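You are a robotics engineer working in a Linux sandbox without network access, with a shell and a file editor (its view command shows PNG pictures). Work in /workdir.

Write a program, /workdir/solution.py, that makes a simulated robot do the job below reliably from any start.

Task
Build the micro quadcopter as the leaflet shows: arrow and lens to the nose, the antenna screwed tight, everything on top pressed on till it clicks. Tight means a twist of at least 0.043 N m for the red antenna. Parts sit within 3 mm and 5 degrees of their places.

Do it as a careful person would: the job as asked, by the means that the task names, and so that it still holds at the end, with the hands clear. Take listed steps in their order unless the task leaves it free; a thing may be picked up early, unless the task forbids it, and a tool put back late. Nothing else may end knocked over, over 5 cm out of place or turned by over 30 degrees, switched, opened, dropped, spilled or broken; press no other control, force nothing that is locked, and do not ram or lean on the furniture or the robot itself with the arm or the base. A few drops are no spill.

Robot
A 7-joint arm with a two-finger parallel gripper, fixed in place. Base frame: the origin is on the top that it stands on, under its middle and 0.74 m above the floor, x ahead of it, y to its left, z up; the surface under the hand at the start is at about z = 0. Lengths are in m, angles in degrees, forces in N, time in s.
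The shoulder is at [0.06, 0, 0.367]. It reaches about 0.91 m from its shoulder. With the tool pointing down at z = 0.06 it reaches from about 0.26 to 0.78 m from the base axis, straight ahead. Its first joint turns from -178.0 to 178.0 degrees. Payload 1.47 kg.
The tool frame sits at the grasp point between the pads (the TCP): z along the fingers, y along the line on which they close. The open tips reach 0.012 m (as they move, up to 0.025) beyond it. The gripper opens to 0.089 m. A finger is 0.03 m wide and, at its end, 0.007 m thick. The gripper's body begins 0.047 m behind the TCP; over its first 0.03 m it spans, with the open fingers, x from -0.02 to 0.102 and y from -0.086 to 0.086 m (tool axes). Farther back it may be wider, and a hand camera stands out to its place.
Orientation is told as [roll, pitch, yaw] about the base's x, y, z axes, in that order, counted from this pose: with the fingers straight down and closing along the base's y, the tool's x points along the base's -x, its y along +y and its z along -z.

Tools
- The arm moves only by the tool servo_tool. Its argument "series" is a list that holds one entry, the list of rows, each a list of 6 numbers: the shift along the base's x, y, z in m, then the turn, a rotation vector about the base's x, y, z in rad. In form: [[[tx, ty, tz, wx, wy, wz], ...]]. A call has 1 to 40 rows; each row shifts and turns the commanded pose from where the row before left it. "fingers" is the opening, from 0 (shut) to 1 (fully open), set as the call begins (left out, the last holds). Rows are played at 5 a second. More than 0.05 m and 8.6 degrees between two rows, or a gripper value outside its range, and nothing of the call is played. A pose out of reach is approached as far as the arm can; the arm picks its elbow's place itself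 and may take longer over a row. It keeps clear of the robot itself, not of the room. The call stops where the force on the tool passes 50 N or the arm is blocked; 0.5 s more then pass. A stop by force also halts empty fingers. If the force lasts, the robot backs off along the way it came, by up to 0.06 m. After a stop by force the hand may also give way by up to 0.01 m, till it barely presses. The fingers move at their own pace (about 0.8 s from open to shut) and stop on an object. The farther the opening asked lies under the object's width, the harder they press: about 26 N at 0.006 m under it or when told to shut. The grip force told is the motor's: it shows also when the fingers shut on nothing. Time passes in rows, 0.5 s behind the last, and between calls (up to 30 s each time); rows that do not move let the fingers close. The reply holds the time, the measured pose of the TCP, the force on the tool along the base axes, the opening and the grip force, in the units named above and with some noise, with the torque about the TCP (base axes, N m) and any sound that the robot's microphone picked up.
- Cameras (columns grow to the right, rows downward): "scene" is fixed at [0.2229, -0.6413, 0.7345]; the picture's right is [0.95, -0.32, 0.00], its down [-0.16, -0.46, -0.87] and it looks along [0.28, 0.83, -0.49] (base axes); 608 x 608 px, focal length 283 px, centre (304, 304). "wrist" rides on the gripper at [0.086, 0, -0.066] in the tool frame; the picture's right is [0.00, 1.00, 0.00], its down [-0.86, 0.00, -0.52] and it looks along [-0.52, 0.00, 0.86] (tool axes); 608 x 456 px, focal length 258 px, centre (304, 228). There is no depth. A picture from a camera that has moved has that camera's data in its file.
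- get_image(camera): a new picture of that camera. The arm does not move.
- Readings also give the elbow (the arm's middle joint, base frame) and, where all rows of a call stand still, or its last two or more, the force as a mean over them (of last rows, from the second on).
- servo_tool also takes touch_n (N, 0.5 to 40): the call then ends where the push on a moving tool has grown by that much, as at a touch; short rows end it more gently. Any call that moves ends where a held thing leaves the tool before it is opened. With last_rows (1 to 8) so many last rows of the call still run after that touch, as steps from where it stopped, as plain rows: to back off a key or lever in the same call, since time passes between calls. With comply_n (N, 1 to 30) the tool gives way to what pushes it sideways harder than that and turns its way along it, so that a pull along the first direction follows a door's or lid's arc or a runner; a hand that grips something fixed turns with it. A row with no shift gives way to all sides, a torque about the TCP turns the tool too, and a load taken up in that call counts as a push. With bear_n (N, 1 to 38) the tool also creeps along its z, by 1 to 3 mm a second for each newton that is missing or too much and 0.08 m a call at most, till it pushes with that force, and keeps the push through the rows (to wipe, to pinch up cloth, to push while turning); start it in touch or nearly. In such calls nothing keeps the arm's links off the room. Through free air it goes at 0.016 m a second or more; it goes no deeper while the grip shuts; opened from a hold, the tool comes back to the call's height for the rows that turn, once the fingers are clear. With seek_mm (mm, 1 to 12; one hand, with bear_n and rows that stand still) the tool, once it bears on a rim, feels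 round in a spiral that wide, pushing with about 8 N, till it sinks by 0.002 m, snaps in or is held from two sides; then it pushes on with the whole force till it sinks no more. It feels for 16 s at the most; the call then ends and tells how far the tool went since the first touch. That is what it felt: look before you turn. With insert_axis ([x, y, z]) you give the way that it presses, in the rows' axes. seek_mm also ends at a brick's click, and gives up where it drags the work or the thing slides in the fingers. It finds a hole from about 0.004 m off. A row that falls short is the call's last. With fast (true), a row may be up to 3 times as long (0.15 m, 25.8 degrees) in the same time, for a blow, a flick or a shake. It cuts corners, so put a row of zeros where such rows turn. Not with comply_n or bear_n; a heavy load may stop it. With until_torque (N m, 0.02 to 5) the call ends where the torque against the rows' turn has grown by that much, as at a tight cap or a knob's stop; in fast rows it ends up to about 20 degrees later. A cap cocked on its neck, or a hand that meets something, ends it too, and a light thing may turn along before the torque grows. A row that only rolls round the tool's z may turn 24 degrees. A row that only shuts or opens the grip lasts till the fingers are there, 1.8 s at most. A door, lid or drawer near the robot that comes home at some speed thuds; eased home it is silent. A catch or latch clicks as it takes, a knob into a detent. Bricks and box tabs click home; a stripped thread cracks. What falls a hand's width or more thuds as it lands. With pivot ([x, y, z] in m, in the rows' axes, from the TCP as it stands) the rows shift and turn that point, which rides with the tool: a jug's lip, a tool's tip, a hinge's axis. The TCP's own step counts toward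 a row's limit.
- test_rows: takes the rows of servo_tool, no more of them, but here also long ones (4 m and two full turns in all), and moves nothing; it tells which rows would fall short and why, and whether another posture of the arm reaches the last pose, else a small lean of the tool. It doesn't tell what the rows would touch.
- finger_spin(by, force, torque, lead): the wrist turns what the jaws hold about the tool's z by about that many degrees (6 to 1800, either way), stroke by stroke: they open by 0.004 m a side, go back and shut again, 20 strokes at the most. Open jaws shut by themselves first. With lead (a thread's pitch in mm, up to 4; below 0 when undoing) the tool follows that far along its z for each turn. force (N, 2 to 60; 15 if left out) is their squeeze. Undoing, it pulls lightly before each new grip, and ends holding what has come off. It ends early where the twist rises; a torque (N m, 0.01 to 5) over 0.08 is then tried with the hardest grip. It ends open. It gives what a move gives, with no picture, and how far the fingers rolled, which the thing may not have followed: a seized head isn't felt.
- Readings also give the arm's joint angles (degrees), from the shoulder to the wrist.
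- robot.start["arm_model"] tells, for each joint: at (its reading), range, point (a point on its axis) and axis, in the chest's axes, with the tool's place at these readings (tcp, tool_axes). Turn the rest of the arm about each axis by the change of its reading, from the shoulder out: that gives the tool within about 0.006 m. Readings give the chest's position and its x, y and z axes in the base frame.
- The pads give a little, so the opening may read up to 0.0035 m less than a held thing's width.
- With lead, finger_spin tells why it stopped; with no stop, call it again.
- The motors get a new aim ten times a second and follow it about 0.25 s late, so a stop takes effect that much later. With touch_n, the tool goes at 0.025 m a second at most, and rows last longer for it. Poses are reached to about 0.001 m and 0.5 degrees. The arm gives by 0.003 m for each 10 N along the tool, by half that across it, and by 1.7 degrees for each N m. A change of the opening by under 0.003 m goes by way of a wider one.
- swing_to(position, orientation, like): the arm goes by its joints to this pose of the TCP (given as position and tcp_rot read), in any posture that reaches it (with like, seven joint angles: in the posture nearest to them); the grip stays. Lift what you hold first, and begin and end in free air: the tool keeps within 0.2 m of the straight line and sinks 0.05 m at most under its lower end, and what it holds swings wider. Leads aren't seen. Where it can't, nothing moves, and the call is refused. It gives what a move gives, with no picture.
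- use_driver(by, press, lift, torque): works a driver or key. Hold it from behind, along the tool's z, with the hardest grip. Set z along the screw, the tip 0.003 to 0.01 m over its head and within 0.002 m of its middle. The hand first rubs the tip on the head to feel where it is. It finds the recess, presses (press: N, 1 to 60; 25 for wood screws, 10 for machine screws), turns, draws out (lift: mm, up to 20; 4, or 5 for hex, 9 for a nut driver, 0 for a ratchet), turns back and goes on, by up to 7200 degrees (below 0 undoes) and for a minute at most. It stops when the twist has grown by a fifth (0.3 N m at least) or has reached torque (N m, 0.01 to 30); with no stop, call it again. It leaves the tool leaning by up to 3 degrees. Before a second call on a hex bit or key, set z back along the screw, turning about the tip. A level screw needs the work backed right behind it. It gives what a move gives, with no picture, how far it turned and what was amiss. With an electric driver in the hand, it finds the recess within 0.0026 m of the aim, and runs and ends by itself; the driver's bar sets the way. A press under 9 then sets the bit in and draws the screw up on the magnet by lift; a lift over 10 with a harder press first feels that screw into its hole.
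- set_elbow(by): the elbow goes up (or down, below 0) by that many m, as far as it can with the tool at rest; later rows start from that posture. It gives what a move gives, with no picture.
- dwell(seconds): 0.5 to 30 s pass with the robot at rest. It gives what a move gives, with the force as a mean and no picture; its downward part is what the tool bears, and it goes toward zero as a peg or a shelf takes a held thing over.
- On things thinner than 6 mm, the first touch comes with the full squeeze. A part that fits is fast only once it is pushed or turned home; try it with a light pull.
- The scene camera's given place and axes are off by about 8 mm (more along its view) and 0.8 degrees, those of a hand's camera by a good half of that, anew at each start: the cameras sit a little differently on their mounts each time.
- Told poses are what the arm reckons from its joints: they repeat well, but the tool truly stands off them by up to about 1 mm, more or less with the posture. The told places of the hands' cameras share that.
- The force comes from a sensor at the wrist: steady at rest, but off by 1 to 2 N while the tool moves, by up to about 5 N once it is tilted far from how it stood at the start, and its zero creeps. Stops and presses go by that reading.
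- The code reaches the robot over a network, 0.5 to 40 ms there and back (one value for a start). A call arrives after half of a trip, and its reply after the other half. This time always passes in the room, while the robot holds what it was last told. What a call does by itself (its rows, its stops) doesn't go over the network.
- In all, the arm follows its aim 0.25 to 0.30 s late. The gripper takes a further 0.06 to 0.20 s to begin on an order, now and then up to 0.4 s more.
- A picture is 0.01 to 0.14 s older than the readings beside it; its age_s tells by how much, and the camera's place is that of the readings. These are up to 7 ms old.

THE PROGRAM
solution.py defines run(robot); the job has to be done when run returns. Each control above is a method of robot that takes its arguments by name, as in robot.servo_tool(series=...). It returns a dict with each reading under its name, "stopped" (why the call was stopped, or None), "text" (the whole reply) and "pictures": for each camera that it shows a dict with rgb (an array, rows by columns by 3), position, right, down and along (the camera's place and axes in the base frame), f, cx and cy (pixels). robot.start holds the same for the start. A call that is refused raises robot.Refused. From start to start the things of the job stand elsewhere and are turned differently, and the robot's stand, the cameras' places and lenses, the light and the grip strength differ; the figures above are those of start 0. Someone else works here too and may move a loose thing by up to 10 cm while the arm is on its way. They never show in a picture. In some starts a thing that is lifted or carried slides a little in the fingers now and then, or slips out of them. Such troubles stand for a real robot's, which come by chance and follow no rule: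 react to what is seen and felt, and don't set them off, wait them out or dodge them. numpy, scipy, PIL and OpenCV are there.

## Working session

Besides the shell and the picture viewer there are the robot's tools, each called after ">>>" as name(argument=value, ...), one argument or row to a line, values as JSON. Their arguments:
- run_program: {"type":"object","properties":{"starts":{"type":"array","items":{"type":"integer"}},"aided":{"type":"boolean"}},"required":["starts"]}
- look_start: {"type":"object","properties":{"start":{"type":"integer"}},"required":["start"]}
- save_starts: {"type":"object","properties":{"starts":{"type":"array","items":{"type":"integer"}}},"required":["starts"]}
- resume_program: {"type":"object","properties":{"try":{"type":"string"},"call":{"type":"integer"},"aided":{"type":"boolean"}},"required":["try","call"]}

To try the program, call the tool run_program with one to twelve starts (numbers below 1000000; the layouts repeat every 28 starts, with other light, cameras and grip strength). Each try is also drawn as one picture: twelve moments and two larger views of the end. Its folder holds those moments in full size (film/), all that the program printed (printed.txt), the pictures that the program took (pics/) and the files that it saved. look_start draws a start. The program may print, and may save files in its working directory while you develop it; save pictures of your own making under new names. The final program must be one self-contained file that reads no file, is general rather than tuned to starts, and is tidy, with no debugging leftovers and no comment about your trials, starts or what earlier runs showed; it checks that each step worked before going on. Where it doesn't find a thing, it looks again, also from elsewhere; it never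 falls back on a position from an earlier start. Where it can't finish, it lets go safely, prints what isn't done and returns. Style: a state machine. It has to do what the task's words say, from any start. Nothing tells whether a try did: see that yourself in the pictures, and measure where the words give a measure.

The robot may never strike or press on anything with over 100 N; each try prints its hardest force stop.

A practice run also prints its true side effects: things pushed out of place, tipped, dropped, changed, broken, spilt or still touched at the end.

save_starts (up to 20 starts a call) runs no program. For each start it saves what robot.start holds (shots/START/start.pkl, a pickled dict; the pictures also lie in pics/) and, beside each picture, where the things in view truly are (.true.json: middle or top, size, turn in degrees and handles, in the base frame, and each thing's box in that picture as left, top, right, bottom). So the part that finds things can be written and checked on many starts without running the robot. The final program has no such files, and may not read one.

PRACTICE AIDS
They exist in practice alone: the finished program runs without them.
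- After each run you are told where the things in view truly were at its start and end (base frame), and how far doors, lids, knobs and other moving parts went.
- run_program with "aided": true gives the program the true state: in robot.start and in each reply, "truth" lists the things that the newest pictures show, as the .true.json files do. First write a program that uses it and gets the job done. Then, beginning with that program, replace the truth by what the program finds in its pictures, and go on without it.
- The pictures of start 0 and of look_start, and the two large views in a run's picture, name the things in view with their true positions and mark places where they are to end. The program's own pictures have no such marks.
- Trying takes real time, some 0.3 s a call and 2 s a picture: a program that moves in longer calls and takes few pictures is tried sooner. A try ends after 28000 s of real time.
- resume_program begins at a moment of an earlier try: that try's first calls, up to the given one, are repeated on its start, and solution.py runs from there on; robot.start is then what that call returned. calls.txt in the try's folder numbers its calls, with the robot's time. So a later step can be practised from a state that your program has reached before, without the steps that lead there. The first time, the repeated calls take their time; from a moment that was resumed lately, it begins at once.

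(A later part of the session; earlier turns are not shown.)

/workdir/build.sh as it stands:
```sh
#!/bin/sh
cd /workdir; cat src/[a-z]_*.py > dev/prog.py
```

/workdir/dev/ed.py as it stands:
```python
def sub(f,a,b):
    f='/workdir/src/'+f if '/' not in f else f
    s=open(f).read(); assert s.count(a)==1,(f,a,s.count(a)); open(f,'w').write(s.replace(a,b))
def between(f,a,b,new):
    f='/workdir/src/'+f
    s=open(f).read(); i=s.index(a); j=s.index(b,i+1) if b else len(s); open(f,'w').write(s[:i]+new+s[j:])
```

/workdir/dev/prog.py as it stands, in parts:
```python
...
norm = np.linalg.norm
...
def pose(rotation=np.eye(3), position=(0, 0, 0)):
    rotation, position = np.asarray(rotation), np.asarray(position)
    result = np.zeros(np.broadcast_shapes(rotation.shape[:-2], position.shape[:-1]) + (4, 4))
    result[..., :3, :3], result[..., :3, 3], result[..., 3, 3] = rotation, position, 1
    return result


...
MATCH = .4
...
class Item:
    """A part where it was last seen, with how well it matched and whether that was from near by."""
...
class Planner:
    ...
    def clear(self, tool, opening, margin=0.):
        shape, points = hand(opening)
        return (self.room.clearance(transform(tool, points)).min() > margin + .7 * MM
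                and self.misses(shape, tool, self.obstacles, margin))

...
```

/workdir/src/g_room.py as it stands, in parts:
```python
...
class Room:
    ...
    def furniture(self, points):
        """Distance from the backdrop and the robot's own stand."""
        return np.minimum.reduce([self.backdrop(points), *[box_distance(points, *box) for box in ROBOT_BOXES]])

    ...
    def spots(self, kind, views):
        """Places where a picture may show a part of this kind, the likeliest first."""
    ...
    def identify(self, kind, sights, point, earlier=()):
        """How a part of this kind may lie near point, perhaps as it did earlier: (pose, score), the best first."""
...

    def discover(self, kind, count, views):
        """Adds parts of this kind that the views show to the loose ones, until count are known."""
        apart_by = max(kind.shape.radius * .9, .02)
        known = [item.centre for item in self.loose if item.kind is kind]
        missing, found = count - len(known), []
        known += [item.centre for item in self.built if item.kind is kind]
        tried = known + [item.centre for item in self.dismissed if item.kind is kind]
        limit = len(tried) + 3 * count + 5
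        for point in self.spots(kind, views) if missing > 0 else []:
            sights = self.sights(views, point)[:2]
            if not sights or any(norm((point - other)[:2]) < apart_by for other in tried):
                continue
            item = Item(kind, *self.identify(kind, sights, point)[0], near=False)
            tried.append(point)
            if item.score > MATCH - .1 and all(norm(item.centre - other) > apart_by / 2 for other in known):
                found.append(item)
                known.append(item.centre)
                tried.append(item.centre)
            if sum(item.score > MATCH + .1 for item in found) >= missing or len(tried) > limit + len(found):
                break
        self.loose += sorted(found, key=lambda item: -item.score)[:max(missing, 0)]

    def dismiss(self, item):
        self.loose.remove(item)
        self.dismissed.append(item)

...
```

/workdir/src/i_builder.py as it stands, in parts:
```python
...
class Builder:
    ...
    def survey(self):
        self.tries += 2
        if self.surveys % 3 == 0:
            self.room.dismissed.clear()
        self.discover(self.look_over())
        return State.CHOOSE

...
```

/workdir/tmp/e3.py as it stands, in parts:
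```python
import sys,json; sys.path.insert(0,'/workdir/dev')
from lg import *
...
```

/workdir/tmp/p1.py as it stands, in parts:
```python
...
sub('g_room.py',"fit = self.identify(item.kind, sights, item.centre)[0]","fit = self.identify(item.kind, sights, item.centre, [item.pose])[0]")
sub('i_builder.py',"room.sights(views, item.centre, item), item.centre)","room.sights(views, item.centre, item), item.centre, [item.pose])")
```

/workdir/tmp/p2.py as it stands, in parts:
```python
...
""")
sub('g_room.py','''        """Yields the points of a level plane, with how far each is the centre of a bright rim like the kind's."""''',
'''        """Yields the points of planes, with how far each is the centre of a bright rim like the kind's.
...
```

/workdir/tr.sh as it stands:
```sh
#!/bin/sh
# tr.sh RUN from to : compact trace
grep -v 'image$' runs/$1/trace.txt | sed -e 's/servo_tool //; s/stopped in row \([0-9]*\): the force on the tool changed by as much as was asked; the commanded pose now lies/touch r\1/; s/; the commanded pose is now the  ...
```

```bash
cd /workdir && cat > tmp/p4.py <<'E'
import sys; sys.path.insert(0,'/workdir/dev')
from ed import *
between('g_room.py',"    def discover(","    def dismiss(",'''    def doubt(self, item):
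        """A penalty for a part seen from afar: in an odd attitude, in the furniture, or where there was none."""
        upright = (np.array(item.kind.rests) @ item.pose[:3, :3].T)[:, 2].max()
        mistakes = sum(other.kind is item.kind and norm(other.centre - item.centre) < .03 for other in self.dismissed)
        return .15 * ((upright < .75) + mistakes) + (self.furniture(item.centre) < -.004)

    def discover(self, kind, count, views):
        """Adds parts of this kind that the views show to the loose ones, until count are known."""
        apart_by = max(kind.shape.radius * .9, .02)
        known = [item.centre for item in self.loose if item.kind is kind]
        missing, found = count - len(known), []
        known += [item.centre for item in self.built if item.kind is kind]
        tried, limit = list(known), len(known) + len(self.dismissed) + 2 * count + 6
        for point in self.spots(kind, views) if missing > 0 else []:
            sights = self.sights(views, point)[:2]
            if not sights or any(norm((point - other)[:2]) < apart_by for other in tried):
                continue
            item = Item(kind, *self.identify(kind, sights, point)[0], near=False)
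            item.score -= self.doubt(item)
            tried.append(point)
            if item.score > MATCH - .1 and all(norm(item.centre - other) > apart_by / 2 for other in known):
                found.append(item)
                known.append(item.centre)
                tried.append(item.centre)
            if sum(item.score > MATCH + .1 for item in found) >= missing or len(tried) > limit + len(found):
                break
        self.loose += sorted(found, key=lambda item: -item.score)[:max(missing, 0)]

''')
sub('i_builder.py',"""        if self.surveys % 3 == 0:
            self.room.dismissed.clear()
""","")
E
python tmp/p4.py && ./build.sh; export OMP_NUM_THREADS=1 OPENBLAS_NUM_THREADS=1; (python tmp/e3.py all 0 > tmp/o0.txt & python tmp/e3.py all 1 > tmp/o1.txt; wait; cat tmp/o0.txt tmp/o1.txt | sort)
```

```text
Traceback (most recent call last):
  File "/workdir/tmp/e3.py", line 22, in <module>
    r.discover(k,b.needed(k),V)
    ~~~~~~~~~~^^^^^^^^^^^^^^^^^
  File "/workdir/dev/prog.py", line 1263, in discover
    item.score -= self.doubt(item)
                  ~~~~~~~~~~^^^^^^
  File "/workdir/dev/prog.py", line 1249, in doubt
    return .15 * ((upright < .75) + mistakes) + (self.furniture(item.centre) < -.004)
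                                                 ~~~~~~~~~~~~~~^^^^^^^^^^^^^
  File "/workdir/dev/prog.py", line 1072, in furniture
    return np.minimum.reduce([self.backdrop(points), *[box_distance(points, *box) for box in ROBOT_BOXES]])
           ~~~~~~~~~~~~~~~~~^^^^^^^^^^^^^^^^^^^^^^^^^^^^^^^^^^^^^^^^^^^^^^^^^^^^^^^^^^^^^^^^^^^^^^^^^^^^^^^
ValueError: setting an array element with a sequence. The requested array has an inhomogeneous shape after 1 dimensions. The detected shape was (4,) + inhomogeneous part.
Traceback (most recent call last):
  File "/workdir/tmp/e3.py", line 22, in <module>
    r.discover(k,b.needed(k),V)
    ~~~~~~~~~~^^^^^^^^^^^^^^^^^
  File "/workdir/dev/prog.py", line 1263, in discover
    item.score -= self.doubt(item)
                  ~~~~~~~~~~^^^^^^
  File "/workdir/dev/prog.py", line 1249, in doubt
    return .15 * ((upright < .75) + mistakes) + (self.furniture(item.centre) < -.004)
                                                 ~~~~~~~~~~~~~~^^^^^^^^^^^^^
  File "/workdir/dev/prog.py", line 1072, in furniture
    return np.minimum.reduce([self.backdrop(points), *[box_distance(points, *box) for box in ROBOT_BOXES]])
           ~~~~~~~~~~~~~~~~~^^^^^^^^^^^^^^^^^^^^^^^^^^^^^^^^^^^^^^^^^^^^^^^^^^^^^^^^^^^^^^^^^^^^^^^^^^^^^^^
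ValueError: setting an array element with a sequence. The requested array has an inhomogeneous shape after 1 dimensions. The detected shape was (4,) + inhomogeneous part.
```

```bash
cd /workdir && ./tr.sh 021_start9 430 533 200 | grep -v 'fingers: 1.0' | cut -c1-190 | head -110
```

```text
  #431 t=735.3 13 p=[0.4775,0.2385,0.0988] rot=[-0.3,-10.0,179.4] F=[0.0,0.3,-0.3] w=0.0119 g=27.8 j=[39,30,-11,117,16,44,17]
  hold moved 0.22 turned 0.4 score 0.55 part (474.9,238.6,71.2) tilt 0.3 yaw -0.6
  frame (424.3,279.6,26.0) tilt 0.0 yaw -0.1
  #433 t=736.8 3 {touch_n: 3} p=[0.4776,0.2384,0.0875] rot=[-0.3,-10.0,179.9] F=[0.1,0.7,-0.1] w=0.0119 g=28.2 j=[39,32,-11,117,16,42,16]
  #434 t=737.5 1 {touch_n: 3} p=[0.4767,0.2381,0.0878] rot=[0.0,-9.3,179.9] F=[0.1,0.5,-0.2] w=0.0119 g=28.2 j=[39,31,-11,117,16,41,17]
  #435 t=739.5 7 {touch_n: 3} p=[0.4766,0.2382,0.0806] rot=[-0.4,-9.6,179.9] F=[0.3,0.5,-0.4] w=0.0119 g=27.5 j=[39,32,-11,117,16,41,16]
  #436 t=740.3 1 p=[0.4767,0.2383,0.0808] rot=[-0.4,-9.6,179.9] F=[0.3,0.6,-0.1] w=0.0119 g=28.2 j=[39,32,-11,117,16,41,16]
  #437 t=741.1 1 p=[0.4768,0.2383,0.0803] rot=[-0.4,-9.6,179.9] F=[0.1,0.6,0.7] w=0.0119 g=27.9 j=[39,32,-11,117,16,40,16]
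  #438 t=741.8 1 p=[0.4768,0.2379,0.0791] rot=[-0.3,-9.6,179.9] F=[0.1,0.0,0.2] w=0.0119 g=28.1 j=[39,32,-11,117,16,40,16] HEARD snap
  pressed clicked=True height 0.2
  #439 t=743.0 1 {fingers: 0.207} p=[0.4767,0.2379,0.079] rot=[-0.3,-9.6,179.9] F=[0.0,0.7,-0.3] w=0.018 g=0.1 j=[39,32,-11,117,16,40,16]
  #440 t=744.6 5 p=[0.477,0.2381,0.1196] rot=[-0.3,-9.6,179.9] F=[0.1,0.5,-0.2] w=0.018 g=0.0 j=[41,27,-14,117,16,46,17]
== check #440 t=744.6 tries=0 built=11 green propeller (474.4,238.0,51.5) tilt 0.2 yaw -0.1 score 0.80
  on_seat True clicked=True score 0.71 off (0.1,0.3,0.2) tilt 0.3 yaw 0.4
== choose #441 t=744.6 tries=0 built=12 
== inspect #441 t=744.6 tries=0 built=12 orange propeller (582.4,204.8,25.3) tilt 93.3 yaw 127.2 score 0.60
== grip #447 t=751.9 tries=0 built=12 orange propeller (582.3,204.6,25.0) tilt 92.0 yaw -52.2 score 0.66
  grip_for 0.3s direct=False w=11.4 open=27.4 lean=8 slant=90 heading=16 at=[  0.  -22.9  22.9]
  #448 t=754.2 1 {fingers: 0.308} p=[0.5846,0.2144,0.1024] rot=[0.1,-0.1,-60.0] F=[0.1,0.5,-0.1] w=0.0275 g=0.1 j=[14,37,9,105,-9,38,-92]
  #450 t=757.8 14 p=[0.6054,0.2134,0.0866] rot=[-7.8,-2.0,-141.9] F=[-0.2,0.5,-0.3] w=0.0275 g=0.1 j=[22,44,-4,94,13,47,-27]
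  confirm True (582.4,204.5,24.8) tilt 91.8 yaw -51.6
  #453 t=760.3 9 {touch_n: 4} p=[0.6024,0.2179,0.0469] rot=[-4.8,-1.9,-141.8] F=[-0.1,0.5,-0.5] w=0.0275 g=0.0 j=[24,48,-4,94,11,41,-25]
  #454 t=761.5 1 {fingers: 0.0} p=[0.6023,0.2179,0.0468] rot=[-4.9,-1.9,-141.8] F=[0.1,0.8,-0.2] w=0.0119 g=28.3 j=[24,48,-4,94,11,41,-25]
  #455 t=762.9 4 p=[0.6056,0.2128,0.0867] rot=[-4.9,-2.0,-141.4] F=[-0.1,0.5,-0.5] w=0.0119 g=28.4 j=[24,44,-5,95,10,45,-25]
  hold moved 0.34 turned 0.2 score 0.38 part (585.6,199.0,64.5) tilt 91.9 yaw -51.4
== set_down #456 t=762.9 tries=0 built=12 orange propeller (582.4,204.5,24.8) tilt 91.8 yaw -51.6 score 0.66
  #458 t=764.5 17 p=[0.6048,0.2063,0.0867] rot=[-8.2,3.4,-138.1] F=[0.7,-1.0,-0.4] w=0.0 g=22.7 j=[19,42,0,100,14,40,-35] STOP stopped in row 4: the held thing left the tool HEARD thud
  !! set_down: the orange propeller slipped out of the fingers
== find_fallen #458 t=764.5 tries=2 built=12 orange propeller (586.4,193.9,62.5) tilt 86.5 yaw -47.4 score 0.66
  #459 t=766.2 4 {touch_n: 5} p=[0.6039,0.2086,0.1168] rot=[-8.3,3.4,-138.0] F=[0.1,0.8,-0.7] w=0.0 g=22.5 j=[19,38,0,100,14,43,-34]
  discover 0.3s frame (424.3,279.6,26.0) tilt 0.0 yaw -0.1
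     orange propeller (575.1,214.0,31.3) tilt 178.8 yaw 130.7 0.80
== choose #465 t=772.3 tries=2 built=12 
== inspect #465 t=772.3 tries=2 built=12 orange propeller (575.1,214.0,31.3) tilt 178.8 yaw 130.7 score 0.80
== grip #471 t=780.3 tries=2 built=12 orange propeller (575.3,214.0,31.6) tilt 179.9 yaw -49.3 score 0.83
  grip_for 0.2s direct=False w=11.4 open=27.4 lean=60 slant=120 heading=110 at=[ 16.8  -0.  -13.1]
  #472 t=782.2 1 {fingers: 0.308} p=[0.5733,0.2207,0.1023] rot=[0.2,-0.2,-75.0] F=[0.2,0.6,-0.6] w=0.0267 g=0.1 j=[15,36,9,107,-9,37,-76]
  #474 t=785.6 14 p=[0.5864,0.2016,0.0854] rot=[0.3,59.8,-49.0] F=[-0.3,0.4,0.0] w=0.0267 g=0.0 j=[-14,76,33,60,14,87,-129]
  confirm True (575.5,213.9,31.7) tilt 179.0 yaw -49.2
  #477 t=788.0 8 {touch_n: 4} p=[0.586,0.2025,0.0447] rot=[-2.0,59.6,-50.9] F=[0.1,0.4,-0.1] w=0.0267 g=0.1 j=[-12,82,32,53,13,88,-130]
  #478 t=788.7 1 {touch_n: 4} p=[0.5864,0.2013,0.045] rot=[-2.0,59.6,-50.9] F=[-0.3,0.5,-0.4] w=0.0267 g=0.0 j=[-12,82,32,53,13,88,-130]
  #479 t=789.9 1 {fingers: 0.0} p=[0.5864,0.2013,0.045] rot=[-2.0,59.6,-50.9] F=[-0.1,0.5,-0.1] w=0.0119 g=27.7 j=[-12,82,32,53,13,88,-130]
  #480 t=791.4 4 p=[0.5861,0.202,0.0844] rot=[-2.0,59.6,-50.9] F=[-0.5,0.8,-0.4] w=0.0119 g=27.9 j=[-14,76,33,58,14,88,-128]
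  hold moved 0.17 turned 0.3 score 0.70 part (575.2,214.4,71.1) tilt 179.0 yaw -49.0
== set_down #481 t=791.4 tries=2 built=12 orange propeller (575.5,213.9,31.7) tilt 179.0 yaw -49.2 score 0.83
  #483 t=796.9 23 p=[0.5905,0.205,0.0899] rot=[0.4,-55.2,-100.3] F=[0.4,0.7,0.2] w=0.0119 g=27.8 j=[40,80,-9,39,-28,103,-41]
  hold moved 0.10 turned 0.2 score 0.39 part (587.4,186.4,80.5) tilt 64.9 yaw 79.8
  #485 t=798.8 6 {touch_n: 3} p=[0.5897,0.2035,0.0669] rot=[0.2,-55.1,-100.2] F=[-0.2,0.7,-0.4] w=0.0119 g=27.9 j=[39,84,-9,35,-27,103,-41]
  #486 t=800.1 4 {touch_n: 2} p=[0.5896,0.2038,0.0626] rot=[0.2,-55.1,-100.2] F=[0.2,0.8,0.2] w=0.0119 g=27.9 j=[39,84,-9,34,-27,103,-41]
  #487 t=801.3 1 {fingers: 0.286} p=[0.5896,0.2038,0.0626] rot=[0.2,-55.1,-100.2] F=[0.1,0.6,0.1] w=0.0249 g=0.0 j=[39,84,-9,34,-27,103,-41]
  #488 t=802.7 4 p=[0.5891,0.2034,0.1023] rot=[0.2,-55.1,-100.1] F=[0.1,0.8,0.0] w=0.0249 g=0.0 j=[40,76,-9,43,-28,102,-41]
== inspect #488 t=802.7 tries=3 built=12 orange propeller (586.5,185.2,53.2) tilt 65.0 yaw 79.4 score 0.83
== grip #500 t=823.5 tries=3 built=12 orange propeller (583.3,129.8,13.7) tilt 179.3 yaw 15.2 score 0.72
  grip_for 0.9s direct=False w=49.2 open=75.2 lean=1 slant=180 heading=73 at=[ -0.   12.5 -15.1]
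  #501 t=826.1 1 {fingers: 0.846} p=[0.5913,0.179,0.1334] rot=[0.1,-0.1,-179.9] F=[0.1,0.6,-0.1] w=0.0757 g=0.0 j=[26,33,-8,106,7,42,14]
  #503 t=830.3 17 p=[0.5856,0.1181,0.0691] rot=[0.3,0.9,-94.9] F=[0.3,0.6,0.2] w=0.0757 g=0.1 j=[7,37,6,112,-5,30,-69]
  confirm True (583.3,129.9,13.8) tilt 179.6 yaw 15.3
  #506 t=832.6 8 {touch_n: 4} p=[0.586,0.118,0.0288] rot=[-0.3,0.6,-94.9] F=[-0.3,0.3,-0.2] w=0.0757 g=0.1 j=[7,43,5,110,-6,27,-69]
  #507 t=834.0 1 {fingers: 0.0} p=[0.5896,0.11,0.0298] rot=[0.4,0.0,-95.6] F=[2.8,-7.3,1.0] w=0.0148 g=27.6 j=[8,43,4,110,-6,27,-68]
  #508 t=835.8 1 {fingers: 0.846} p=[0.5896,0.1101,0.0297] rot=[0.4,-0.1,-95.6] F=[0.1,0.8,0.0] w=0.0751 g=0.1 j=[8,43,4,110,-6,27,-68]
  #509 t=837.4 5 p=[0.5862,0.1179,0.0687] rot=[0.2,0.4,-94.7] F=[-0.1,0.5,-0.3] w=0.0751 g=0.1 j=[7,37,6,112,-6,31,-69]
  !! grip: the fingers missed the orange propeller
== choose #509 t=837.4 tries=4 built=12 orange propeller (583.3,129.9,13.8) tilt 179.6 yaw 15.3 score 0.72
== inspect #509 t=837.4 tries=4 built=12 orange propeller (583.3,129.9,13.8) tilt 179.6 yaw 15.3 score 0.72
== grip #515 t=844.0 tries=4 built=12 orange propeller (597.5,115.5,7.2) tilt 88.6 yaw -110.8 score 0.62
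  grip_for 1.2s None
  !! grip: there is no grip on the orange propeller
== choose #515 t=844.0 tries=5 built=12 
== inspect #515 t=844.0 tries=5 built=12 orange propeller (597.5,115.5,7.2) tilt 88.6 yaw -110.8 score 0.62
== grip #521 t=852.5 tries=5 built=12 orange propeller (597.4,115.6,7.1) tilt 90.9 yaw 69.3 score 0.58
  grip_for 1.4s None
  !! grip: there is no grip on the orange propeller
== choose #521 t=852.5 tries=6 built=12 
== inspect #521 t=852.5 tries=6 built=12 orange propeller (597.4,115.6,7.1) tilt 90.9 yaw 69.3 score 0.58
== grip #527 t=861.2 tries=6 built=12 orange propeller (597.5,115.7,7.0) tilt 88.7 yaw -110.8 score 0.62
  grip_for 1.1s None
  !! grip: there is no grip on the orange propeller
== choose #527 t=861.2 tries=7 built=12 
== inspect #527 t=861.2 tries=7 built=12 orange propeller (597.5,115.7,7.0) tilt 88.7 yaw -110.8 score 0.62
== grip #533 t=869.6 tries=7 built=12 orange propeller (597.4,115.7,7.0) tilt 91.0 yaw 69.5 score 0.58
  grip_for 1.0s None
  !! grip: there is no grip on the orange propeller
== finish #533 t=869.6 tries=8 built=12 
```

```bash
cd /workdir && sed -i 's/self.furniture(item.centre) < -.004/self.furniture(item.centre[None])[0] < -.004/' src/g_room.py && ./build.sh; export OMP_NUM_THREADS=1 OPENBLAS_NUM_THREADS=1; (python tmp/e3.py all 0 > tmp/o0.txt & python tmp/e3.py all 1 > tmp/o1.txt; wait; cat tmp/o0.txt tmp/o1.txt | sort)
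```

```text
015_start1 7 fli 0.62, cam 0.73, cov 0.71, bat 0.76, ant 0.69, duc 0.80, duc 0.78, duc 0.78, duc 0.76, ora 0.85, ora 0.79, gre 0.68, gre 0.44 15.1s
015_start10 7 fli 0.58, cam 0.81, cov 0.66, bat 0.75, ant 0.71, duc 0.84, duc 0.83, duc 0.82, duc 0.77, ora 0.86, ora 0.54, gre 0.83, gre 0.79 14.0s
015_start13 7 fli 0.52, cam 0.43, cov 0.62, bat 0.58, ant 0.49, duc 0.73, duc 0.71, duc 0.69, duc 0.48, ora 0.79, ora 0.77, gre 0.78, gre 0.77 21.4s
015_start16 7 fli 0.61, cam 0.70, cov 0.63, bat 0.66, ant 0.71, duc 0.76, duc 0.76, duc 0.73, duc 0.72, ora 0.83, ora 0.77, gre 0.82, gre 0.79 10.6s
015_start21 7 fli 0.70, cam 0.71, cov 0.72, bat 0.77, ant 0.70, duc 0.88, duc 0.75, duc 0.74, duc 0.59, ora 0.86, ora 0.85, gre 0.90, gre 0.88 11.9s
015_start27 7 fli 0.63, cam 0.65, cov 0.69, bat 0.78, ant 0.63, duc 0.83, duc 0.77, duc 0.61, duc 0.51, ora 0.81, ora 0.57, gre 0.84, gre 0.80 10.9s
015_start6 7 fli 0.63, cam 0.88, cov 0.65, bat 0.68, ant 0.77, duc 0.83, duc 0.82, duc 0.81, duc 0.62, ora 0.90, ora 0.78, gre 0.88, gre 0.83 11.1s
015_start8 7 fli 0.55, cam 0.60, cov 0.63, bat 0.67, ant 0.58, duc 0.78, duc 0.77, duc 0.75, duc 0.68, ora 0.82, ora 0.69, gre 0.77, gre 0.73 10.8s
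020_start17 7 fli 0.59, cam 0.71, cov 0.55, bat 0.66, ant 0.72, duc 0.79, duc 0.78, duc 0.58, duc 0.52, ora 0.83, ora 0.64, gre 0.85, gre 0.79 10.5s
020_start2 7 fli 0.55, cam 0.82, cov 0.66, bat 0.68, ant 0.43, duc 0.80!!(130 t0), duc 0.79, duc 0.76, duc 0.38, ora 0.88, ora 0.76, gre 0.73!!(239 t0), gre 0.66 19.9s
020_start3 7 fli 0.66, cam 0.59, cov 0.71, bat 0.76, ant 0.79, duc 0.84, duc 0.84, duc 0.82, duc 0.76, ora 0.82, ora 0.71, gre 0.88, gre 0.88 10.0s
020_start7 7 fli 0.57, cam 0.65, cov 0.69, bat 0.69, ant 0.61, duc 0.74, duc 0.72, duc 0.64, duc 0.51, ora 0.80, ora 0.78, gre 0.83, gre 0.57 10.9s
021_start11 7 fli 0.63, cam 0.77, cov 0.61, bat 0.58, ant 0.68, duc 0.79, duc 0.79, duc 0.73, duc 0.56, ora 0.82, ora 0.78, gre 0.86, gre 0.84 10.9s
021_start12 7 fli 0.71, cam 0.88, cov 0.60, bat 0.77, ant 0.70, duc 0.81, duc 0.81, duc 0.79, duc 0.61, ora 0.86, ora 0.83, gre 0.87, gre 0.46 12.0s
021_start14 7 fli 0.69, cam 0.91, cov 0.78, bat 0.80, ant 0.74, duc 0.81, duc 0.81, duc 0.79, duc 0.64, ora 0.91, ora 0.86, gre 0.86, gre 0.81 11.0s
021_start17 7 fli 0.59, cam 0.70, cov 0.55, bat 0.64, ant 0.70, duc 0.81, duc 0.78, duc 0.59, duc 0.56, ora 0.81, ora 0.66, gre 0.86, gre 0.80 10.0s
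021_start2 7 fli 0.54, cam 0.78, cov 0.64, bat 0.66, ant 0.44, duc 0.80!!(130 t0), duc 0.76, duc 0.75, duc 0.42, ora 0.88, ora 0.77, gre 0.76!!(239 t0), gre 0.66 20.6s
021_start25 7 fli 0.60, cam 0.84, cov 0.63, bat 0.64, ant 0.62, duc 0.77, duc 0.75, duc 0.62, duc 0.57, ora 0.86, ora 0.86, gre 0.83, gre 0.83 11.0s
021_start4 7 fli 0.73, cam 0.88, cov 0.73, bat 0.73, ant 0.70, duc 0.81, duc 0.76, duc 0.76, duc 0.53, ora 0.85, ora 0.85, gre 0.63, gre 0.58 11.4s
021_start9 7 fli 0.62, cam 0.66, cov 0.72, bat 0.67, ant 0.67, duc 0.80, duc 0.80, duc 0.77, duc 0.59, ora 0.88, ora 0.82, gre 0.87, gre 0.74 11.3s
```

```bash
cd /workdir && for f in runs/01[5-9]_* runs/02*; do grep -B3 -A30 'slipped' $f/trace.txt | grep -v 'image$' | grep 'slipped\|left the tool\|== find_fallen\|== inspect\|hold moved' | sed "s|^|${f#runs/} |" | cut -c1-210; done; cat tmp/c3.py
```

```text
015_start27   hold moved 0.28 turned 1.6 score 0.67 part (181.6,201.9,58.5) tilt 0.7 yaw -122.1
015_start27   #157 t=252.2 servo_tool 17 {} p=[0.4036, 0.2127, 0.1752] rot=[-0.9, -9.3, -136.6] F=[0.1, 0.0, 0.1] w=0.0 g=22.7 STOP stopped in row 11: the held thing left the tool; the commanded pose is now the
015_start27   !! set_down: the antenna slipped out of the fingers
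015_start27 == find_fallen #157 t=252.2 tries=2 built=4 antenna (401.6,211.5,107.7) tilt 0.7 yaw -138.2 score 0.78
015_start27 == inspect #164 t=260.6 tries=2 built=4 antenna (250.1,204.1,18.0) tilt 0.0 yaw 158.5 score 0.75
020_start7   hold moved 0.91 turned 0.2 score 0.42 part (800.7,256.6,38.6) tilt 0.2 yaw 101.4
020_start7   #372 t=648.9 servo_tool 33 {} p=[0.5604, 0.215, 0.1846] rot=[1.5, 26.7, -171.1] F=[-2.3, 1.2, 0.7] w=0.0 g=22.3 j=[48, 18, -25, 133, -16, 6, 33] STOP stopped in row 22: the held thing left the tool
020_start7   !! seat: the orange propeller slipped out of the fingers
020_start7 == find_fallen #372 t=648.9 tries=1 built=9 orange propeller (560.4,214.0,149.0) tilt 13.3 yaw 38.6 score 0.71
020_start7 == inspect #379 t=657.9 tries=1 built=9 orange propeller (761.2,363.4,18.1) tilt 0.0 yaw 113.0 score 0.80
020_start7   hold moved 0.75 turned 1.1 score 0.34 part (761.3,361.6,57.9) tilt 0.2 yaw -68.0
021_start11   #163 t=209.7 servo_tool 5 {} p=[0.3562, 0.3388, 0.1442] rot=[0.2, 0.6, -131.1] F=[0.3, -0.4, 0.1] w=0.0 g=19.6 j=[37, 14, 11, 133, -6, 32, 4] STOP stopped in row 3: the held thing left the tool; t
021_start11   !! set_down: the antenna slipped out of the fingers
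021_start11 == find_fallen #163 t=209.7 tries=3 built=4 antenna (353.7,337.4,40.6) tilt 7.4 yaw 75.6 score 0.75
021_start11 == inspect #170 t=216.9 tries=3 built=4 antenna (353.5,342.7,18.0) tilt 0.0 yaw -37.7 score 0.74
021_start11   #223 t=403.9 servo_tool 6 {} p=[0.2766, 0.3187, 0.0885] rot=[0.3, 0.0, -123.8] F=[1.0, -0.1, 0.1] w=0.0 g=17.6 j=[46, 16, 8, 146, -8, 19, 6] STOP stopped in row 2: the held thing left the tool; th
021_start11   !! set_down: the duct slipped out of the fingers
021_start11 == find_fallen #223 t=403.9 tries=3 built=5 duct (276.6,318.4,59.5) tilt 0.3 yaw 71.2 score 0.64
021_start11 == inspect #230 t=411.6 tries=3 built=5 duct (275.0,320.0,19.1) tilt 0.1 yaw 84.1 score 0.72
021_start17   !! grip: the cover slipped out of the fingers
021_start17 == find_fallen #174 t=233.0 tries=4 built=2 cover (587.7,216.1,59.0) tilt 0.3 yaw -40.7 score 0.66
021_start17   #175 t=234.0 servo_tool 4 {'touch_n': 5} p=[0.5871, 0.2158, 0.0936] rot=[0.0, -0.3, -130.6] F=[0.4, -0.6, 0.4] w=0.0 g=20.4 j=[8, 40, 16, 103, -16, 39, -17] STOP stopped in row 2: the held thing l
021_start17 == inspect #181 t=239.8 tries=4 built=2 cover (587.5,215.5,18.0) tilt 0.0 yaw 138.9 score 0.53
021_start9   hold moved 0.28 turned 0.4 score 0.47 part (753.0,166.6,39.9) tilt 0.1 yaw -21.6
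021_start9   #357 t=643.2 servo_tool 14 {} p=[0.4852, 0.2192, 0.0979] rot=[0.3, -0.2, 173.8] F=[-0.5, 2.2, -0.7] w=0.0 g=22.8 j=[43, 26, -15, 126, 13, 30, 24] STOP stopped in row 12: the held thing left the too
021_start9   !! seat: the orange propeller slipped out of the fingers
021_start9 == find_fallen #357 t=643.2 tries=1 built=9 orange propeller (484.9,219.1,70.0) tilt 0.1 yaw -6.4 score 0.75
021_start9 == inspect #364 t=650.6 tries=1 built=9 orange propeller (685.0,377.9,18.1) tilt 0.0 yaw 173.8 score 0.82
021_start9   hold moved 0.73 turned 0.6 score 0.50 part (684.4,377.6,58.8) tilt 0.1 yaw 173.1
021_start9   hold moved 0.34 turned 0.2 score 0.38 part (585.6,199.0,64.5) tilt 91.9 yaw -51.4
021_start9   #458 t=764.5 servo_tool 17 {} p=[0.6048, 0.2063, 0.0867] rot=[-8.2, 3.4, -138.1] F=[0.7, -1.0, -0.4] w=0.0 g=22.7 j=[19, 42, 0, 100, 14, 40, -35] STOP stopped in row 4: the held thing left the tool
021_start9   !! set_down: the orange propeller slipped out of the fingers
021_start9 == find_fallen #458 t=764.5 tries=2 built=12 orange propeller (586.4,193.9,62.5) tilt 86.5 yaw -47.4 score 0.66
021_start9 == inspect #465 t=772.3 tries=2 built=12 orange propeller (575.1,214.0,31.3) tilt 178.8 yaw 130.7 score 0.80
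021_start9   hold moved 0.17 turned 0.3 score 0.70 part (575.2,214.4,71.1) tilt 179.0 yaw -49.0
021_start9   hold moved 0.10 turned 0.2 score 0.39 part (587.4,186.4,80.5) tilt 64.9 yaw 79.8
import sys; sys.path.insert(0,'/workdir/dev')
from sim import *
seed=int(sys.argv[1]); rng=np.random.default_rng(seed); T0=time.time()
def settle(kind,room,xy,R):
    C=np.vstack([kind.shape.corners,kind.shape.cloud[::4]])-(0,0,kind.balance)
    def need(R):
        p=C@np.swapaxes(R,-1,-2)+(*xy,0); return (room.ground_height(p)-p[...,2]).max(-1)
    D=turn(turn(Z,np.arange(0,360,22.5))[:,:3,0],1)[0,:,:3,:3] if 0 else Rotation.from_rotvec(np.radians(1.5)*turn(Z,np.arange(0,360,22.5))[:,:3,0]).as_matrix()
    for _ in range(150):
        h=need(D@R); k=h.argmin()
        if h[k]>=need(R)-1e-7: break
        R=D[k]@R
    return pose(R,(*xy,need(R)))@shift((0,0,-kind.balance))
scenes={n:scene(n) for n in (21,1,10,17,19,2,25,27,4)}
bad=tot=0
while time.time()-T0<float(sys.argv[2]):
    n=rng.choice(list(scenes)); arm,r0=scenes[n]; i=rng.choice([0,1,2,3,4,5,8,9,12]) if len(sys.argv)<4 else int(sys.argv[3]); step=steps[i]; kind=step.kind
    room=Room(r0.frame); room.leaflet=r0.leaflet; room.loose=list(r0.loose)
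    for s in steps[:i+1]:
        its=[x for x in room.loose if x.kind is s.kind]
        if its: room.loose.remove(its[0])
        if s is not step: room.built.append(Item(s.kind,room.frame@s.seat))
    xy=transform(room.jig,[[rng.uniform(-.35,.35),rng.uniform(-.2,.14),0]])[0,:2]
    if not .27<norm(xy)<.85: continue
    T=settle(kind,room,xy,Rotation.random(random_state=rng).as_matrix() if rng.random()<.7 else turn(Z,rng.uniform(0,360))[:3,:3]); item=Item(kind,T)
    if room.on_build(item.cloud).any() or room.furniture(item.cloud).min()<.015 or room.furniture(item.cloud+.06*Z).min()<0 or KDTree(room.obstacles()[:,:3]).query(item.cloud)[0].min()<.015: continue
    room.loose.append(item); put(arm,shift(origin(room.frame)+.15*Z)@turn(Z,azimuth(origin(room.frame))+180)@FINGERS_DOWN)
    loc=(inverse(room.jig)@T)[:3,3].round(3); t=time.time()
    ok,odd,out=handle(arm,room,item,step); tot+=1; bad+=not ok
    if not ok or out.count('down')>2: print('OK ' if ok else 'BAD',n,i,loc,out,'%.0fs'%(time.time()-t),flush=True)
    if not ok: pickle.dump((n,i,T),open(f'/workdir/tmp/bad_{seed}_{tot}.pkl','wb'))
print(bad,'of',tot)grep: runs/016_start6/trace.txt: No such file or directory
grep: runs/017_start6/trace.txt: No such file or directory
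grep: runs/018_start6/trace.txt: No such file or directory
grep: runs/019_start6/trace.txt: No such file or directory
```

```bash
cd /workdir && ./tr.sh 021_start17 88 232 170 | sed 's/ j=\[[^]]*\]//; s/ g=[0-9.]*//' | grep -v 'fingers: 1.0' | grep -v '^  #[0-9]* t=[0-9.]* [0-9]* p=.*w=0.08[89]' | head -130
```

```text
  #88 t=124.5 1 p=[0.4235,0.2326,0.0713] rot=[-1.9,0.2,88.4] F=[0.0,0.9,0.5] w=0.0194
  #89 t=125.3 1 p=[0.4232,0.2325,0.0709] rot=[-2.1,0.1,88.4] F=[1.1,0.9,2.0] w=0.0194
  #90 t=126.1 1 p=[0.4234,0.2329,0.0699] rot=[-1.9,0.2,88.4] F=[1.5,1.3,1.2] w=0.0194 HEARD snap
  pressed clicked=True height 0.5
  #91 t=127.1 1 {fingers: 0.288} p=[0.4228,0.2316,0.0692] rot=[-1.7,0.2,88.3] F=[0.1,-0.3,0.6] w=0.0258
  #92 t=128.7 5 p=[0.4224,0.2311,0.1091] rot=[-1.7,0.2,88.3] F=[0.3,0.0,0.4] w=0.0258
== check #92 t=128.7 tries=0 built=1 camera (423.6,233.5,37.5) tilt 0.1 yaw 0.0 score 0.74
  on_seat True clicked=True score 0.74 off (0.2,-0.1,0.9) tilt 0.2 yaw -1.0
== choose #93 t=128.7 tries=0 built=2 
== inspect #93 t=128.7 tries=0 built=2 cover (511.1,120.6,15.8) tilt 48.3 yaw -19.8 score 0.68
== grip #99 t=137.8 tries=0 built=2 cover (564.1,93.3,25.2) tilt 180.0 yaw 154.1 score 0.66
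  grip_for 0.3s direct=False w=38.4 open=54.4 lean=0 slant=180 heading=54 at=[ 0.  0. -1.]
  #100 t=139.9 1 {fingers: 0.612} p=[0.5161,0.1204,0.1027] rot=[0.4,-0.2,-74.9] F=[0.2,-0.6,0.4] w=0.0547
  #102 t=142.3 9 p=[0.5635,0.0939,0.0661] rot=[0.1,-0.2,-116.0] F=[0.4,-0.4,0.8] w=0.0547
  confirm True (564.3,93.1,25.2) tilt 180.0 yaw 154.1
  #105 t=144.7 8 {touch_n: 4} p=[0.5642,0.0941,0.0262] rot=[0.1,-0.2,-115.9] F=[0.3,-0.5,0.3] w=0.0547
  #106 t=146.4 1 {fingers: 0.0} p=[0.564,0.0941,0.026] rot=[0.1,-0.2,-115.9] F=[0.3,-0.5,0.6] w=0.0384
  #107 t=148.0 5 p=[0.5634,0.0935,0.0667] rot=[0.1,-0.2,-115.9] F=[0.3,-0.1,0.2] w=0.0384
  hold moved 0.91 turned 0.5 score 0.58 part (563.3,92.6,66.7) tilt 179.6 yaw 154.3
== set_down #108 t=148.0 tries=0 built=2 cover (564.3,93.1,25.2) tilt 180.0 yaw 154.1 score 0.66
  #110 t=151.4 12 p=[0.5855,0.2207,0.0685] rot=[0.6,-0.3,-165.5] F=[0.5,0.0,0.3] w=0.0384
  hold moved 0.33 turned 0.9 score 0.67 part (584.8,220.0,68.3) tilt 179.2 yaw 104.6
  #112 t=153.3 6 {touch_n: 3} p=[0.5847,0.2198,0.0463] rot=[0.6,-0.4,-165.4] F=[0.2,-0.1,0.6] w=0.0384
  #113 t=154.8 4 {touch_n: 2} p=[0.585,0.2198,0.0437] rot=[0.6,-0.3,-165.5] F=[0.3,-0.1,0.9] w=0.0384 STOP touch r4 on the rows line,as fa
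  #114 t=156.0 1 {fingers: 0.589} p=[0.585,0.2198,0.0437] rot=[0.6,-0.3,-166.0] F=[0.3,-0.4,0.4] w=0.0524
  #115 t=157.3 4 p=[0.5853,0.2205,0.0834] rot=[0.6,-0.3,-166.0] F=[-0.1,-0.5,0.6] w=0.0524
== inspect #115 t=157.3 tries=1 built=2 cover (584.3,219.1,43.5) tilt 179.2 yaw 104.6 score 0.66
== grip #121 t=162.9 tries=1 built=2 cover (584.7,219.8,43.2) tilt 180.0 yaw -75.9 score 0.64
  grip_for 0.2s direct=False w=62.8 open=78.8 lean=50 slant=130 heading=82 at=[ 5.9 -0.  -0.8]
  #122 t=164.5 1 {fingers: 0.886} p=[0.5809,0.2248,0.11] rot=[0.0,-0.1,-44.9] F=[0.2,0.1,0.5] w=0.0783
  #124 t=167.9 13 p=[0.5867,0.214,0.0839] rot=[-0.4,50.1,-76.3] F=[0.4,-0.4,0.8] w=0.0783
  confirm True (585.0,219.5,43.2) tilt 180.0 yaw -76.0
  #127 t=170.3 8 {touch_n: 4} p=[0.5863,0.2139,0.0435] rot=[-0.4,50.1,-76.4] F=[0.2,-0.8,0.5] w=0.0783
  #128 t=172.1 1 {fingers: 0.0} p=[0.5863,0.214,0.0435] rot=[-0.5,50.1,-76.4] F=[0.5,-0.4,0.5] w=0.0627
  #129 t=173.8 5 p=[0.5868,0.214,0.0837] rot=[0.2,50.1,-75.9] F=[0.5,-0.2,0.3] w=0.0627
  hold moved 0.91 turned 0.7 score 0.61 part (585.4,219.1,84.2) tilt 178.9 yaw -76.4
== set_down #130 t=173.8 tries=1 built=2 cover (585.0,219.5,43.2) tilt 180.0 yaw -76.0 score 0.64
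  #131 t=175.6 set_elbow  {by: 0.3} p=[0.5868,0.2137,0.0847] rot=[0.3,50.1,-75.8] F=[0.2,-0.2,0.5] w=0.0627
  #133 t=182.1 29 p=[0.5951,0.217,0.0696] rot=[-1.0,-35.1,161.5] F=[0.3,-0.2,0.4] w=0.0627
  hold moved 0.31 turned 0.4 score 0.72 part (595.9,217.0,64.3) tilt 95.2 yaw 167.7
  #135 t=184.1 6 {touch_n: 3} p=[0.5941,0.2165,0.0461] rot=[-0.4,-34.9,161.2] F=[0.1,-0.1,0.4] w=0.0627
  #136 t=184.9 1 {touch_n: 3} p=[0.5948,0.216,0.0462] rot=[-0.4,-34.9,161.2] F=[0.1,-0.2,0.3] w=0.0627
  #137 t=186.1 1 {fingers: 0.864} p=[0.5948,0.216,0.0462] rot=[-0.4,-34.9,161.2] F=[0.1,-0.2,0.5] w=0.0771
  #138 t=187.4 4 p=[0.5941,0.2157,0.0856] rot=[-0.3,-34.9,161.2] F=[0.1,-0.3,0.2] w=0.0768
== inspect #138 t=187.4 tries=2 built=2 cover (595.6,216.0,40.9) tilt 95.4 yaw 162.3 score 0.64
== grip #144 t=194.0 tries=2 built=2 cover (597.6,215.8,37.2) tilt 90.0 yaw 169.4 score 0.68
  grip_for 0.1s direct=False w=62.8 open=78.8 lean=20 slant=70 heading=-40 at=[-13.3   0.   25.4]
  #145 t=195.6 1 {fingers: 0.886} p=[0.5829,0.2254,0.1183] rot=[0.0,-0.2,-75.0] F=[0.1,-0.1,0.2] w=0.0787
  #147 t=200.2 20 p=[0.5735,0.2237,0.0902] rot=[0.2,20.0,163.9] F=[0.3,0.1,0.4] w=0.0787
  confirm True (597.2,215.6,37.2) tilt 90.0 yaw 179.1
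  #150 t=202.6 8 {touch_n: 4} p=[0.5738,0.2232,0.0506] rot=[0.2,20.1,164.0] F=[0.3,-0.2,0.7] w=0.0787
  #151 t=204.4 1 {fingers: 0.0} p=[0.5736,0.2232,0.0504] rot=[-0.1,19.8,163.6] F=[0.1,0.3,0.8] w=0.0627
  #152 t=205.8 4 p=[0.573,0.2229,0.0903] rot=[-0.1,19.8,163.6] F=[0.2,0.1,0.1] w=0.0627
  hold moved 0.46 turned 0.5 score 0.68 part (596.9,215.7,77.5) tilt 90.1 yaw 56.4
== set_down #153 t=205.8 tries=2 built=2 cover (597.2,215.6,37.2) tilt 90.0 yaw 179.1 score 0.68
  #154 t=207.3 set_elbow  {by: 0.3} p=[0.5735,0.2228,0.0903] rot=[-0.1,19.8,163.6] F=[0.2,-0.4,0.4] w=0.0627
  #156 t=210.9 14 p=[0.5889,0.2159,0.0752] rot=[0.3,-45.1,139.1] F=[0.0,-0.1,0.2] w=0.0627
  hold moved 0.28 turned 0.6 score 0.63 part (588.2,216.1,47.1) tilt 25.8 yaw 139.4
  #158 t=212.9 6 {touch_n: 3} p=[0.5887,0.2163,0.0535] rot=[0.3,-45.1,139.1] F=[0.5,-0.5,0.2] w=0.0627
  #159 t=214.1 1 {fingers: 0.864} p=[0.5887,0.2163,0.0536] rot=[0.3,-45.1,139.1] F=[0.3,-0.4,0.3] w=0.0771
  #160 t=215.7 5 p=[0.5884,0.2165,0.0935] rot=[0.4,-45.1,139.0] F=[0.3,-0.4,0.2] w=0.0768
== inspect #160 t=215.7 tries=3 built=2 cover (588.0,216.5,25.4) tilt 25.8 yaw 139.4 score 0.68
== grip #166 t=222.8 tries=3 built=2 cover (587.5,217.0,18.0) tilt 0.0 yaw -40.6 score 0.66
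  grip_for 0.1s direct=True w=38.4 open=54.4 lean=0 slant=0 heading=27 at=[-0.  0. 31.]
  #167 t=224.7 1 {fingers: 0.612} p=[0.5839,0.2252,0.1153] rot=[0.3,0.1,-75.4] F=[0.5,-0.5,0.1] w=0.054
  #169 t=227.1 9 p=[0.5881,0.2162,0.0893] rot=[0.1,0.1,-130.7] F=[0.1,-0.2,0.4] w=0.054
  confirm True (587.5,216.9,18.0) tilt 0.0 yaw -40.7
  #172 t=229.7 9 {touch_n: 4} p=[0.5875,0.2162,0.0481] rot=[0.1,0.1,-130.6] F=[0.0,-0.4,0.4] w=0.054
  #173 t=231.4 1 {fingers: 0.0} p=[0.5875,0.2163,0.0481] rot=[0.1,0.1,-130.6] F=[0.3,-0.4,0.4] w=0.0388
  #174 t=233.0 5 p=[0.5875,0.2158,0.0891] rot=[0.0,-0.2,-130.6] F=[-0.2,-0.3,0.1] w=0.0289
  !! grip: the cover slipped out of the fingers
== find_fallen #174 t=233.0 tries=4 built=2 cover (587.7,216.1,59.0) tilt 0.3 yaw -40.7 score 0.66
  #175 t=234.0 4 {touch_n: 5} p=[0.5871,0.2158,0.0936] rot=[0.0,-0.3,-130.6] F=[0.4,-0.6,0.4] w=0.0 STOP stopped in row 2: the held thin
  discover 0.6s frame (423.8,279.7,26.0) tilt 0.0 yaw -0.0
     battery (702.6,104.4,8.3) tilt 90.0 yaw -173.3 0.64
     antenna (610.6,388.5,18.0) tilt 0.0 yaw -170.0 0.70
     duct (304.6,316.1,18.0) tilt 0.0 yaw 75.7 0.69
     duct (184.7,304.1,18.9) tilt 0.1 yaw 0.2 0.67
     duct (423.6,95.6,0.0) tilt 0.0 yaw 124.9 0.43
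     duct (331.6,104.4,0.0) tilt 0.0 yaw 1.4 0.40
     orange propeller (616.7,117.9,13.3) tilt 156.5 yaw -2.7 0.74
     orange propeller (744.4,216.6,0.1) tilt 0.0 yaw -176.4 0.80
     green propeller (442.2,381.4,18.1) tilt 0.0 yaw 123.6 0.86
     green propeller (665.4,395.5,18.1) tilt 0.0 yaw 81.9 0.84
     cover (587.5,215.5,18.0) tilt 0.0 yaw 138.9 0.53
== choose #181 t=239.8 tries=4 built=2 
== inspect #181 t=239.8 tries=4 built=2 cover (587.5,215.5,18.0) tilt 0.0 yaw 138.9 score 0.53
== grip #187 t=247.6 tries=4 built=2 cover (587.7,215.9,18.0) tilt 0.0 yaw 139.4 score 0.69
  grip_for 0.1s direct=True w=38.4 open=54.4 lean=0 slant=0 heading=27 at=[-0. -0. 31.]
  #188 t=249.8 1 {fingers: 0.612} p=[0.5877,0.2211,0.1093] rot=[0.0,-0.1,-75.0] F=[-0.2,-0.3,0.5] w=0.0543
  #190 t=252.3 9 p=[0.5885,0.2156,0.0896] rot=[0.0,-0.1,-130.6] F=[0.4,-0.3,0.8] w=0.0543
  confirm True (587.8,215.9,18.0) tilt 0.0 yaw 139.4
  #193 t=254.9 9 {touch_n: 4} p=[0.5881,0.2163,0.0484] rot=[0.0,-0.1,-130.6] F=[0.4,-0.2,0.5] w=0.0543
  #194 t=256.6 1 {fingers: 0.0} p=[0.5882,0.2164,0.0484] rot=[0.0,0.0,-130.6] F=[0.4,-0.2,0.6] w=0.0384
  #195 t=258.2 5 p=[0.5881,0.2161,0.0881] rot=[0.0,-0.1,-130.6] F=[0.2,-0.3,0.2] w=0.0384
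  !! measure_hold: the cover is not in the fingers as it should be
  !! grip: the cover is not in the fingers as it should be
== set_down #196 t=258.2 tries=5 built=2 cover (587.8,215.9,18.0) tilt 0.0 yaw 139.4 score 0.69
  #198 t=260.4 7 p=[0.5854,0.2202,0.0731] rot=[-0.1,0.1,-167.2] F=[0.0,-0.4,0.5] w=0.0384
  hold moved 0.55 turned 0.9 score 0.66 part (585.0,219.8,43.1) tilt 0.8 yaw 102.7
  #200 t=262.3 6 {touch_n: 3} p=[0.5858,0.2195,0.0507] rot=[-0.1,0.1,-167.2] F=[-0.2,-0.2,0.5] w=0.0384
  #201 t=263.5 1 {fingers: 0.589} p=[0.5856,0.2203,0.0505] rot=[-0.1,0.1,-167.2] F=[-0.1,-0.3,0.3] w=0.0528
  #202 t=264.9 4 p=[0.5854,0.2207,0.09] rot=[-0.1,0.1,-167.2] F=[0.2,-0.4,0.6] w=0.0528
== inspect #202 t=264.9 tries=6 built=2 cover (585.4,219.1,20.7) tilt 0.8 yaw 102.7 score 0.69
== grip #208 t=270.5 tries=6 built=2 cover (585.2,220.5,18.0) tilt 0.0 yaw -77.1 score 0.69
  grip_for 0.1s direct=True w=38.4 open=54.4 lean=0 slant=0 heading=-10 at=[-0.  0. 31.]
  #209 t=272.2 1 {fingers: 0.612} p=[0.5828,0.2249,0.112] rot=[0.3,0.2,-44.8] F=[0.2,-0.5,0.5] w=0.0547
  #211 t=276.6 18 p=[0.585,0.2214,0.0888] rot=[0.1,0.1,-167.0] F=[0.3,-0.2,0.7] w=0.0547
  confirm True (585.1,220.5,18.0) tilt 0.0 yaw -77.1
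  #214 t=279.0 8 {touch_n: 4} p=[0.585,0.2206,0.0493] rot=[0.1,0.1,-167.0] F=[0.0,-0.3,1.0] w=0.0547
  #215 t=280.8 1 {fingers: 0.0} p=[0.585,0.2206,0.049] rot=[0.1,0.1,-167.0] F=[0.2,-0.5,0.9] w=0.0384
  #216 t=282.1 4 p=[0.5842,0.2204,0.0888] rot=[0.1,0.1,-167.0] F=[0.0,-0.1,0.2] w=0.0384
  hold moved 0.55 turned 0.8 score 0.66 part (584.5,220.1,58.2) tilt 0.8 yaw -77.2
== seat #217 t=282.1 tries=6 built=2 cover (585.1,220.5,18.0) tilt 0.0 yaw -77.1 score 0.69
  #219 t=285.4 12 p=[0.4243,0.28,0.0923] rot=[-0.8,-0.2,-89.8] F=[0.6,-0.7,0.4] w=0.0384
  hold moved 3.65 turned 0.9 score 0.68 part (423.9,280.1,58.1) tilt 1.0 yaw 0.1
== seat #220 t=285.4 tries=7 built=2 cover (585.1,220.5,18.0) tilt 0.0 yaw -77.1 score 0.69
  #222 t=286.8 3 p=[0.4242,0.2795,0.0958] rot=[0.0,-0.4,-90.1] F=[-0.1,-0.7,0.8] w=0.0384
  hold moved 0.02 turned 0.1 score 0.68 part (424.3,279.5,61.5) tilt 0.1 yaw -0.2
  frame (424.1,279.4,26.0) tilt 0.0 yaw 0.0
  #224 t=288.2 3 {touch_n: 3} p=[0.4243,0.2793,0.0858] rot=[-0.1,-0.5,-90.0] F=[0.1,-0.2,0.4] w=0.0384
  #225 t=291.4 13 {touch_n: 3} p=[0.4243,0.2793,0.0734] rot=[0.0,-0.4,-90.1] F=[-0.1,-0.7,0.7] w=0.0384
  #226 t=292.2 1 p=[0.4244,0.2794,0.0731] rot=[-0.1,-0.4,-90.0] F=[-0.6,-0.6,2.0] w=0.0384
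  #227 t=293.0 1 p=[0.4244,0.2794,0.073] rot=[0.0,-0.4,-90.0] F=[-0.4,-0.2,2.4] w=0.0384
  #228 t=293.8 1 p=[0.4244,0.2794,0.0718] rot=[-0.2,-0.1,-90.0] F=[-0.8,-1.2,4.3] w=0.0384 HEARD snap
  #229 t=294.6 1 p=[0.4244,0.2795,0.0721] rot=[-0.2,-0.3,-90.1] F=[0.2,-0.9,2.2] w=0.0384
  pressed clicked=True height 0.8
  #230 t=295.5 1 {fingers: 0.511} p=[0.4243,0.2792,0.0718] rot=[0.0,-0.7,-90.1] F=[-0.2,-0.7,0.8] w=0.0456
  #231 t=297.1 5 p=[0.4241,0.2787,0.1116] rot=[0.0,-0.7,-90.1] F=[0.0,-0.5,0.2] w=0.0456
== check #231 t=297.1 tries=7 built=2 cover (424.4,279.6,37.8) tilt 0.3 yaw -0.2 score 0.69
```

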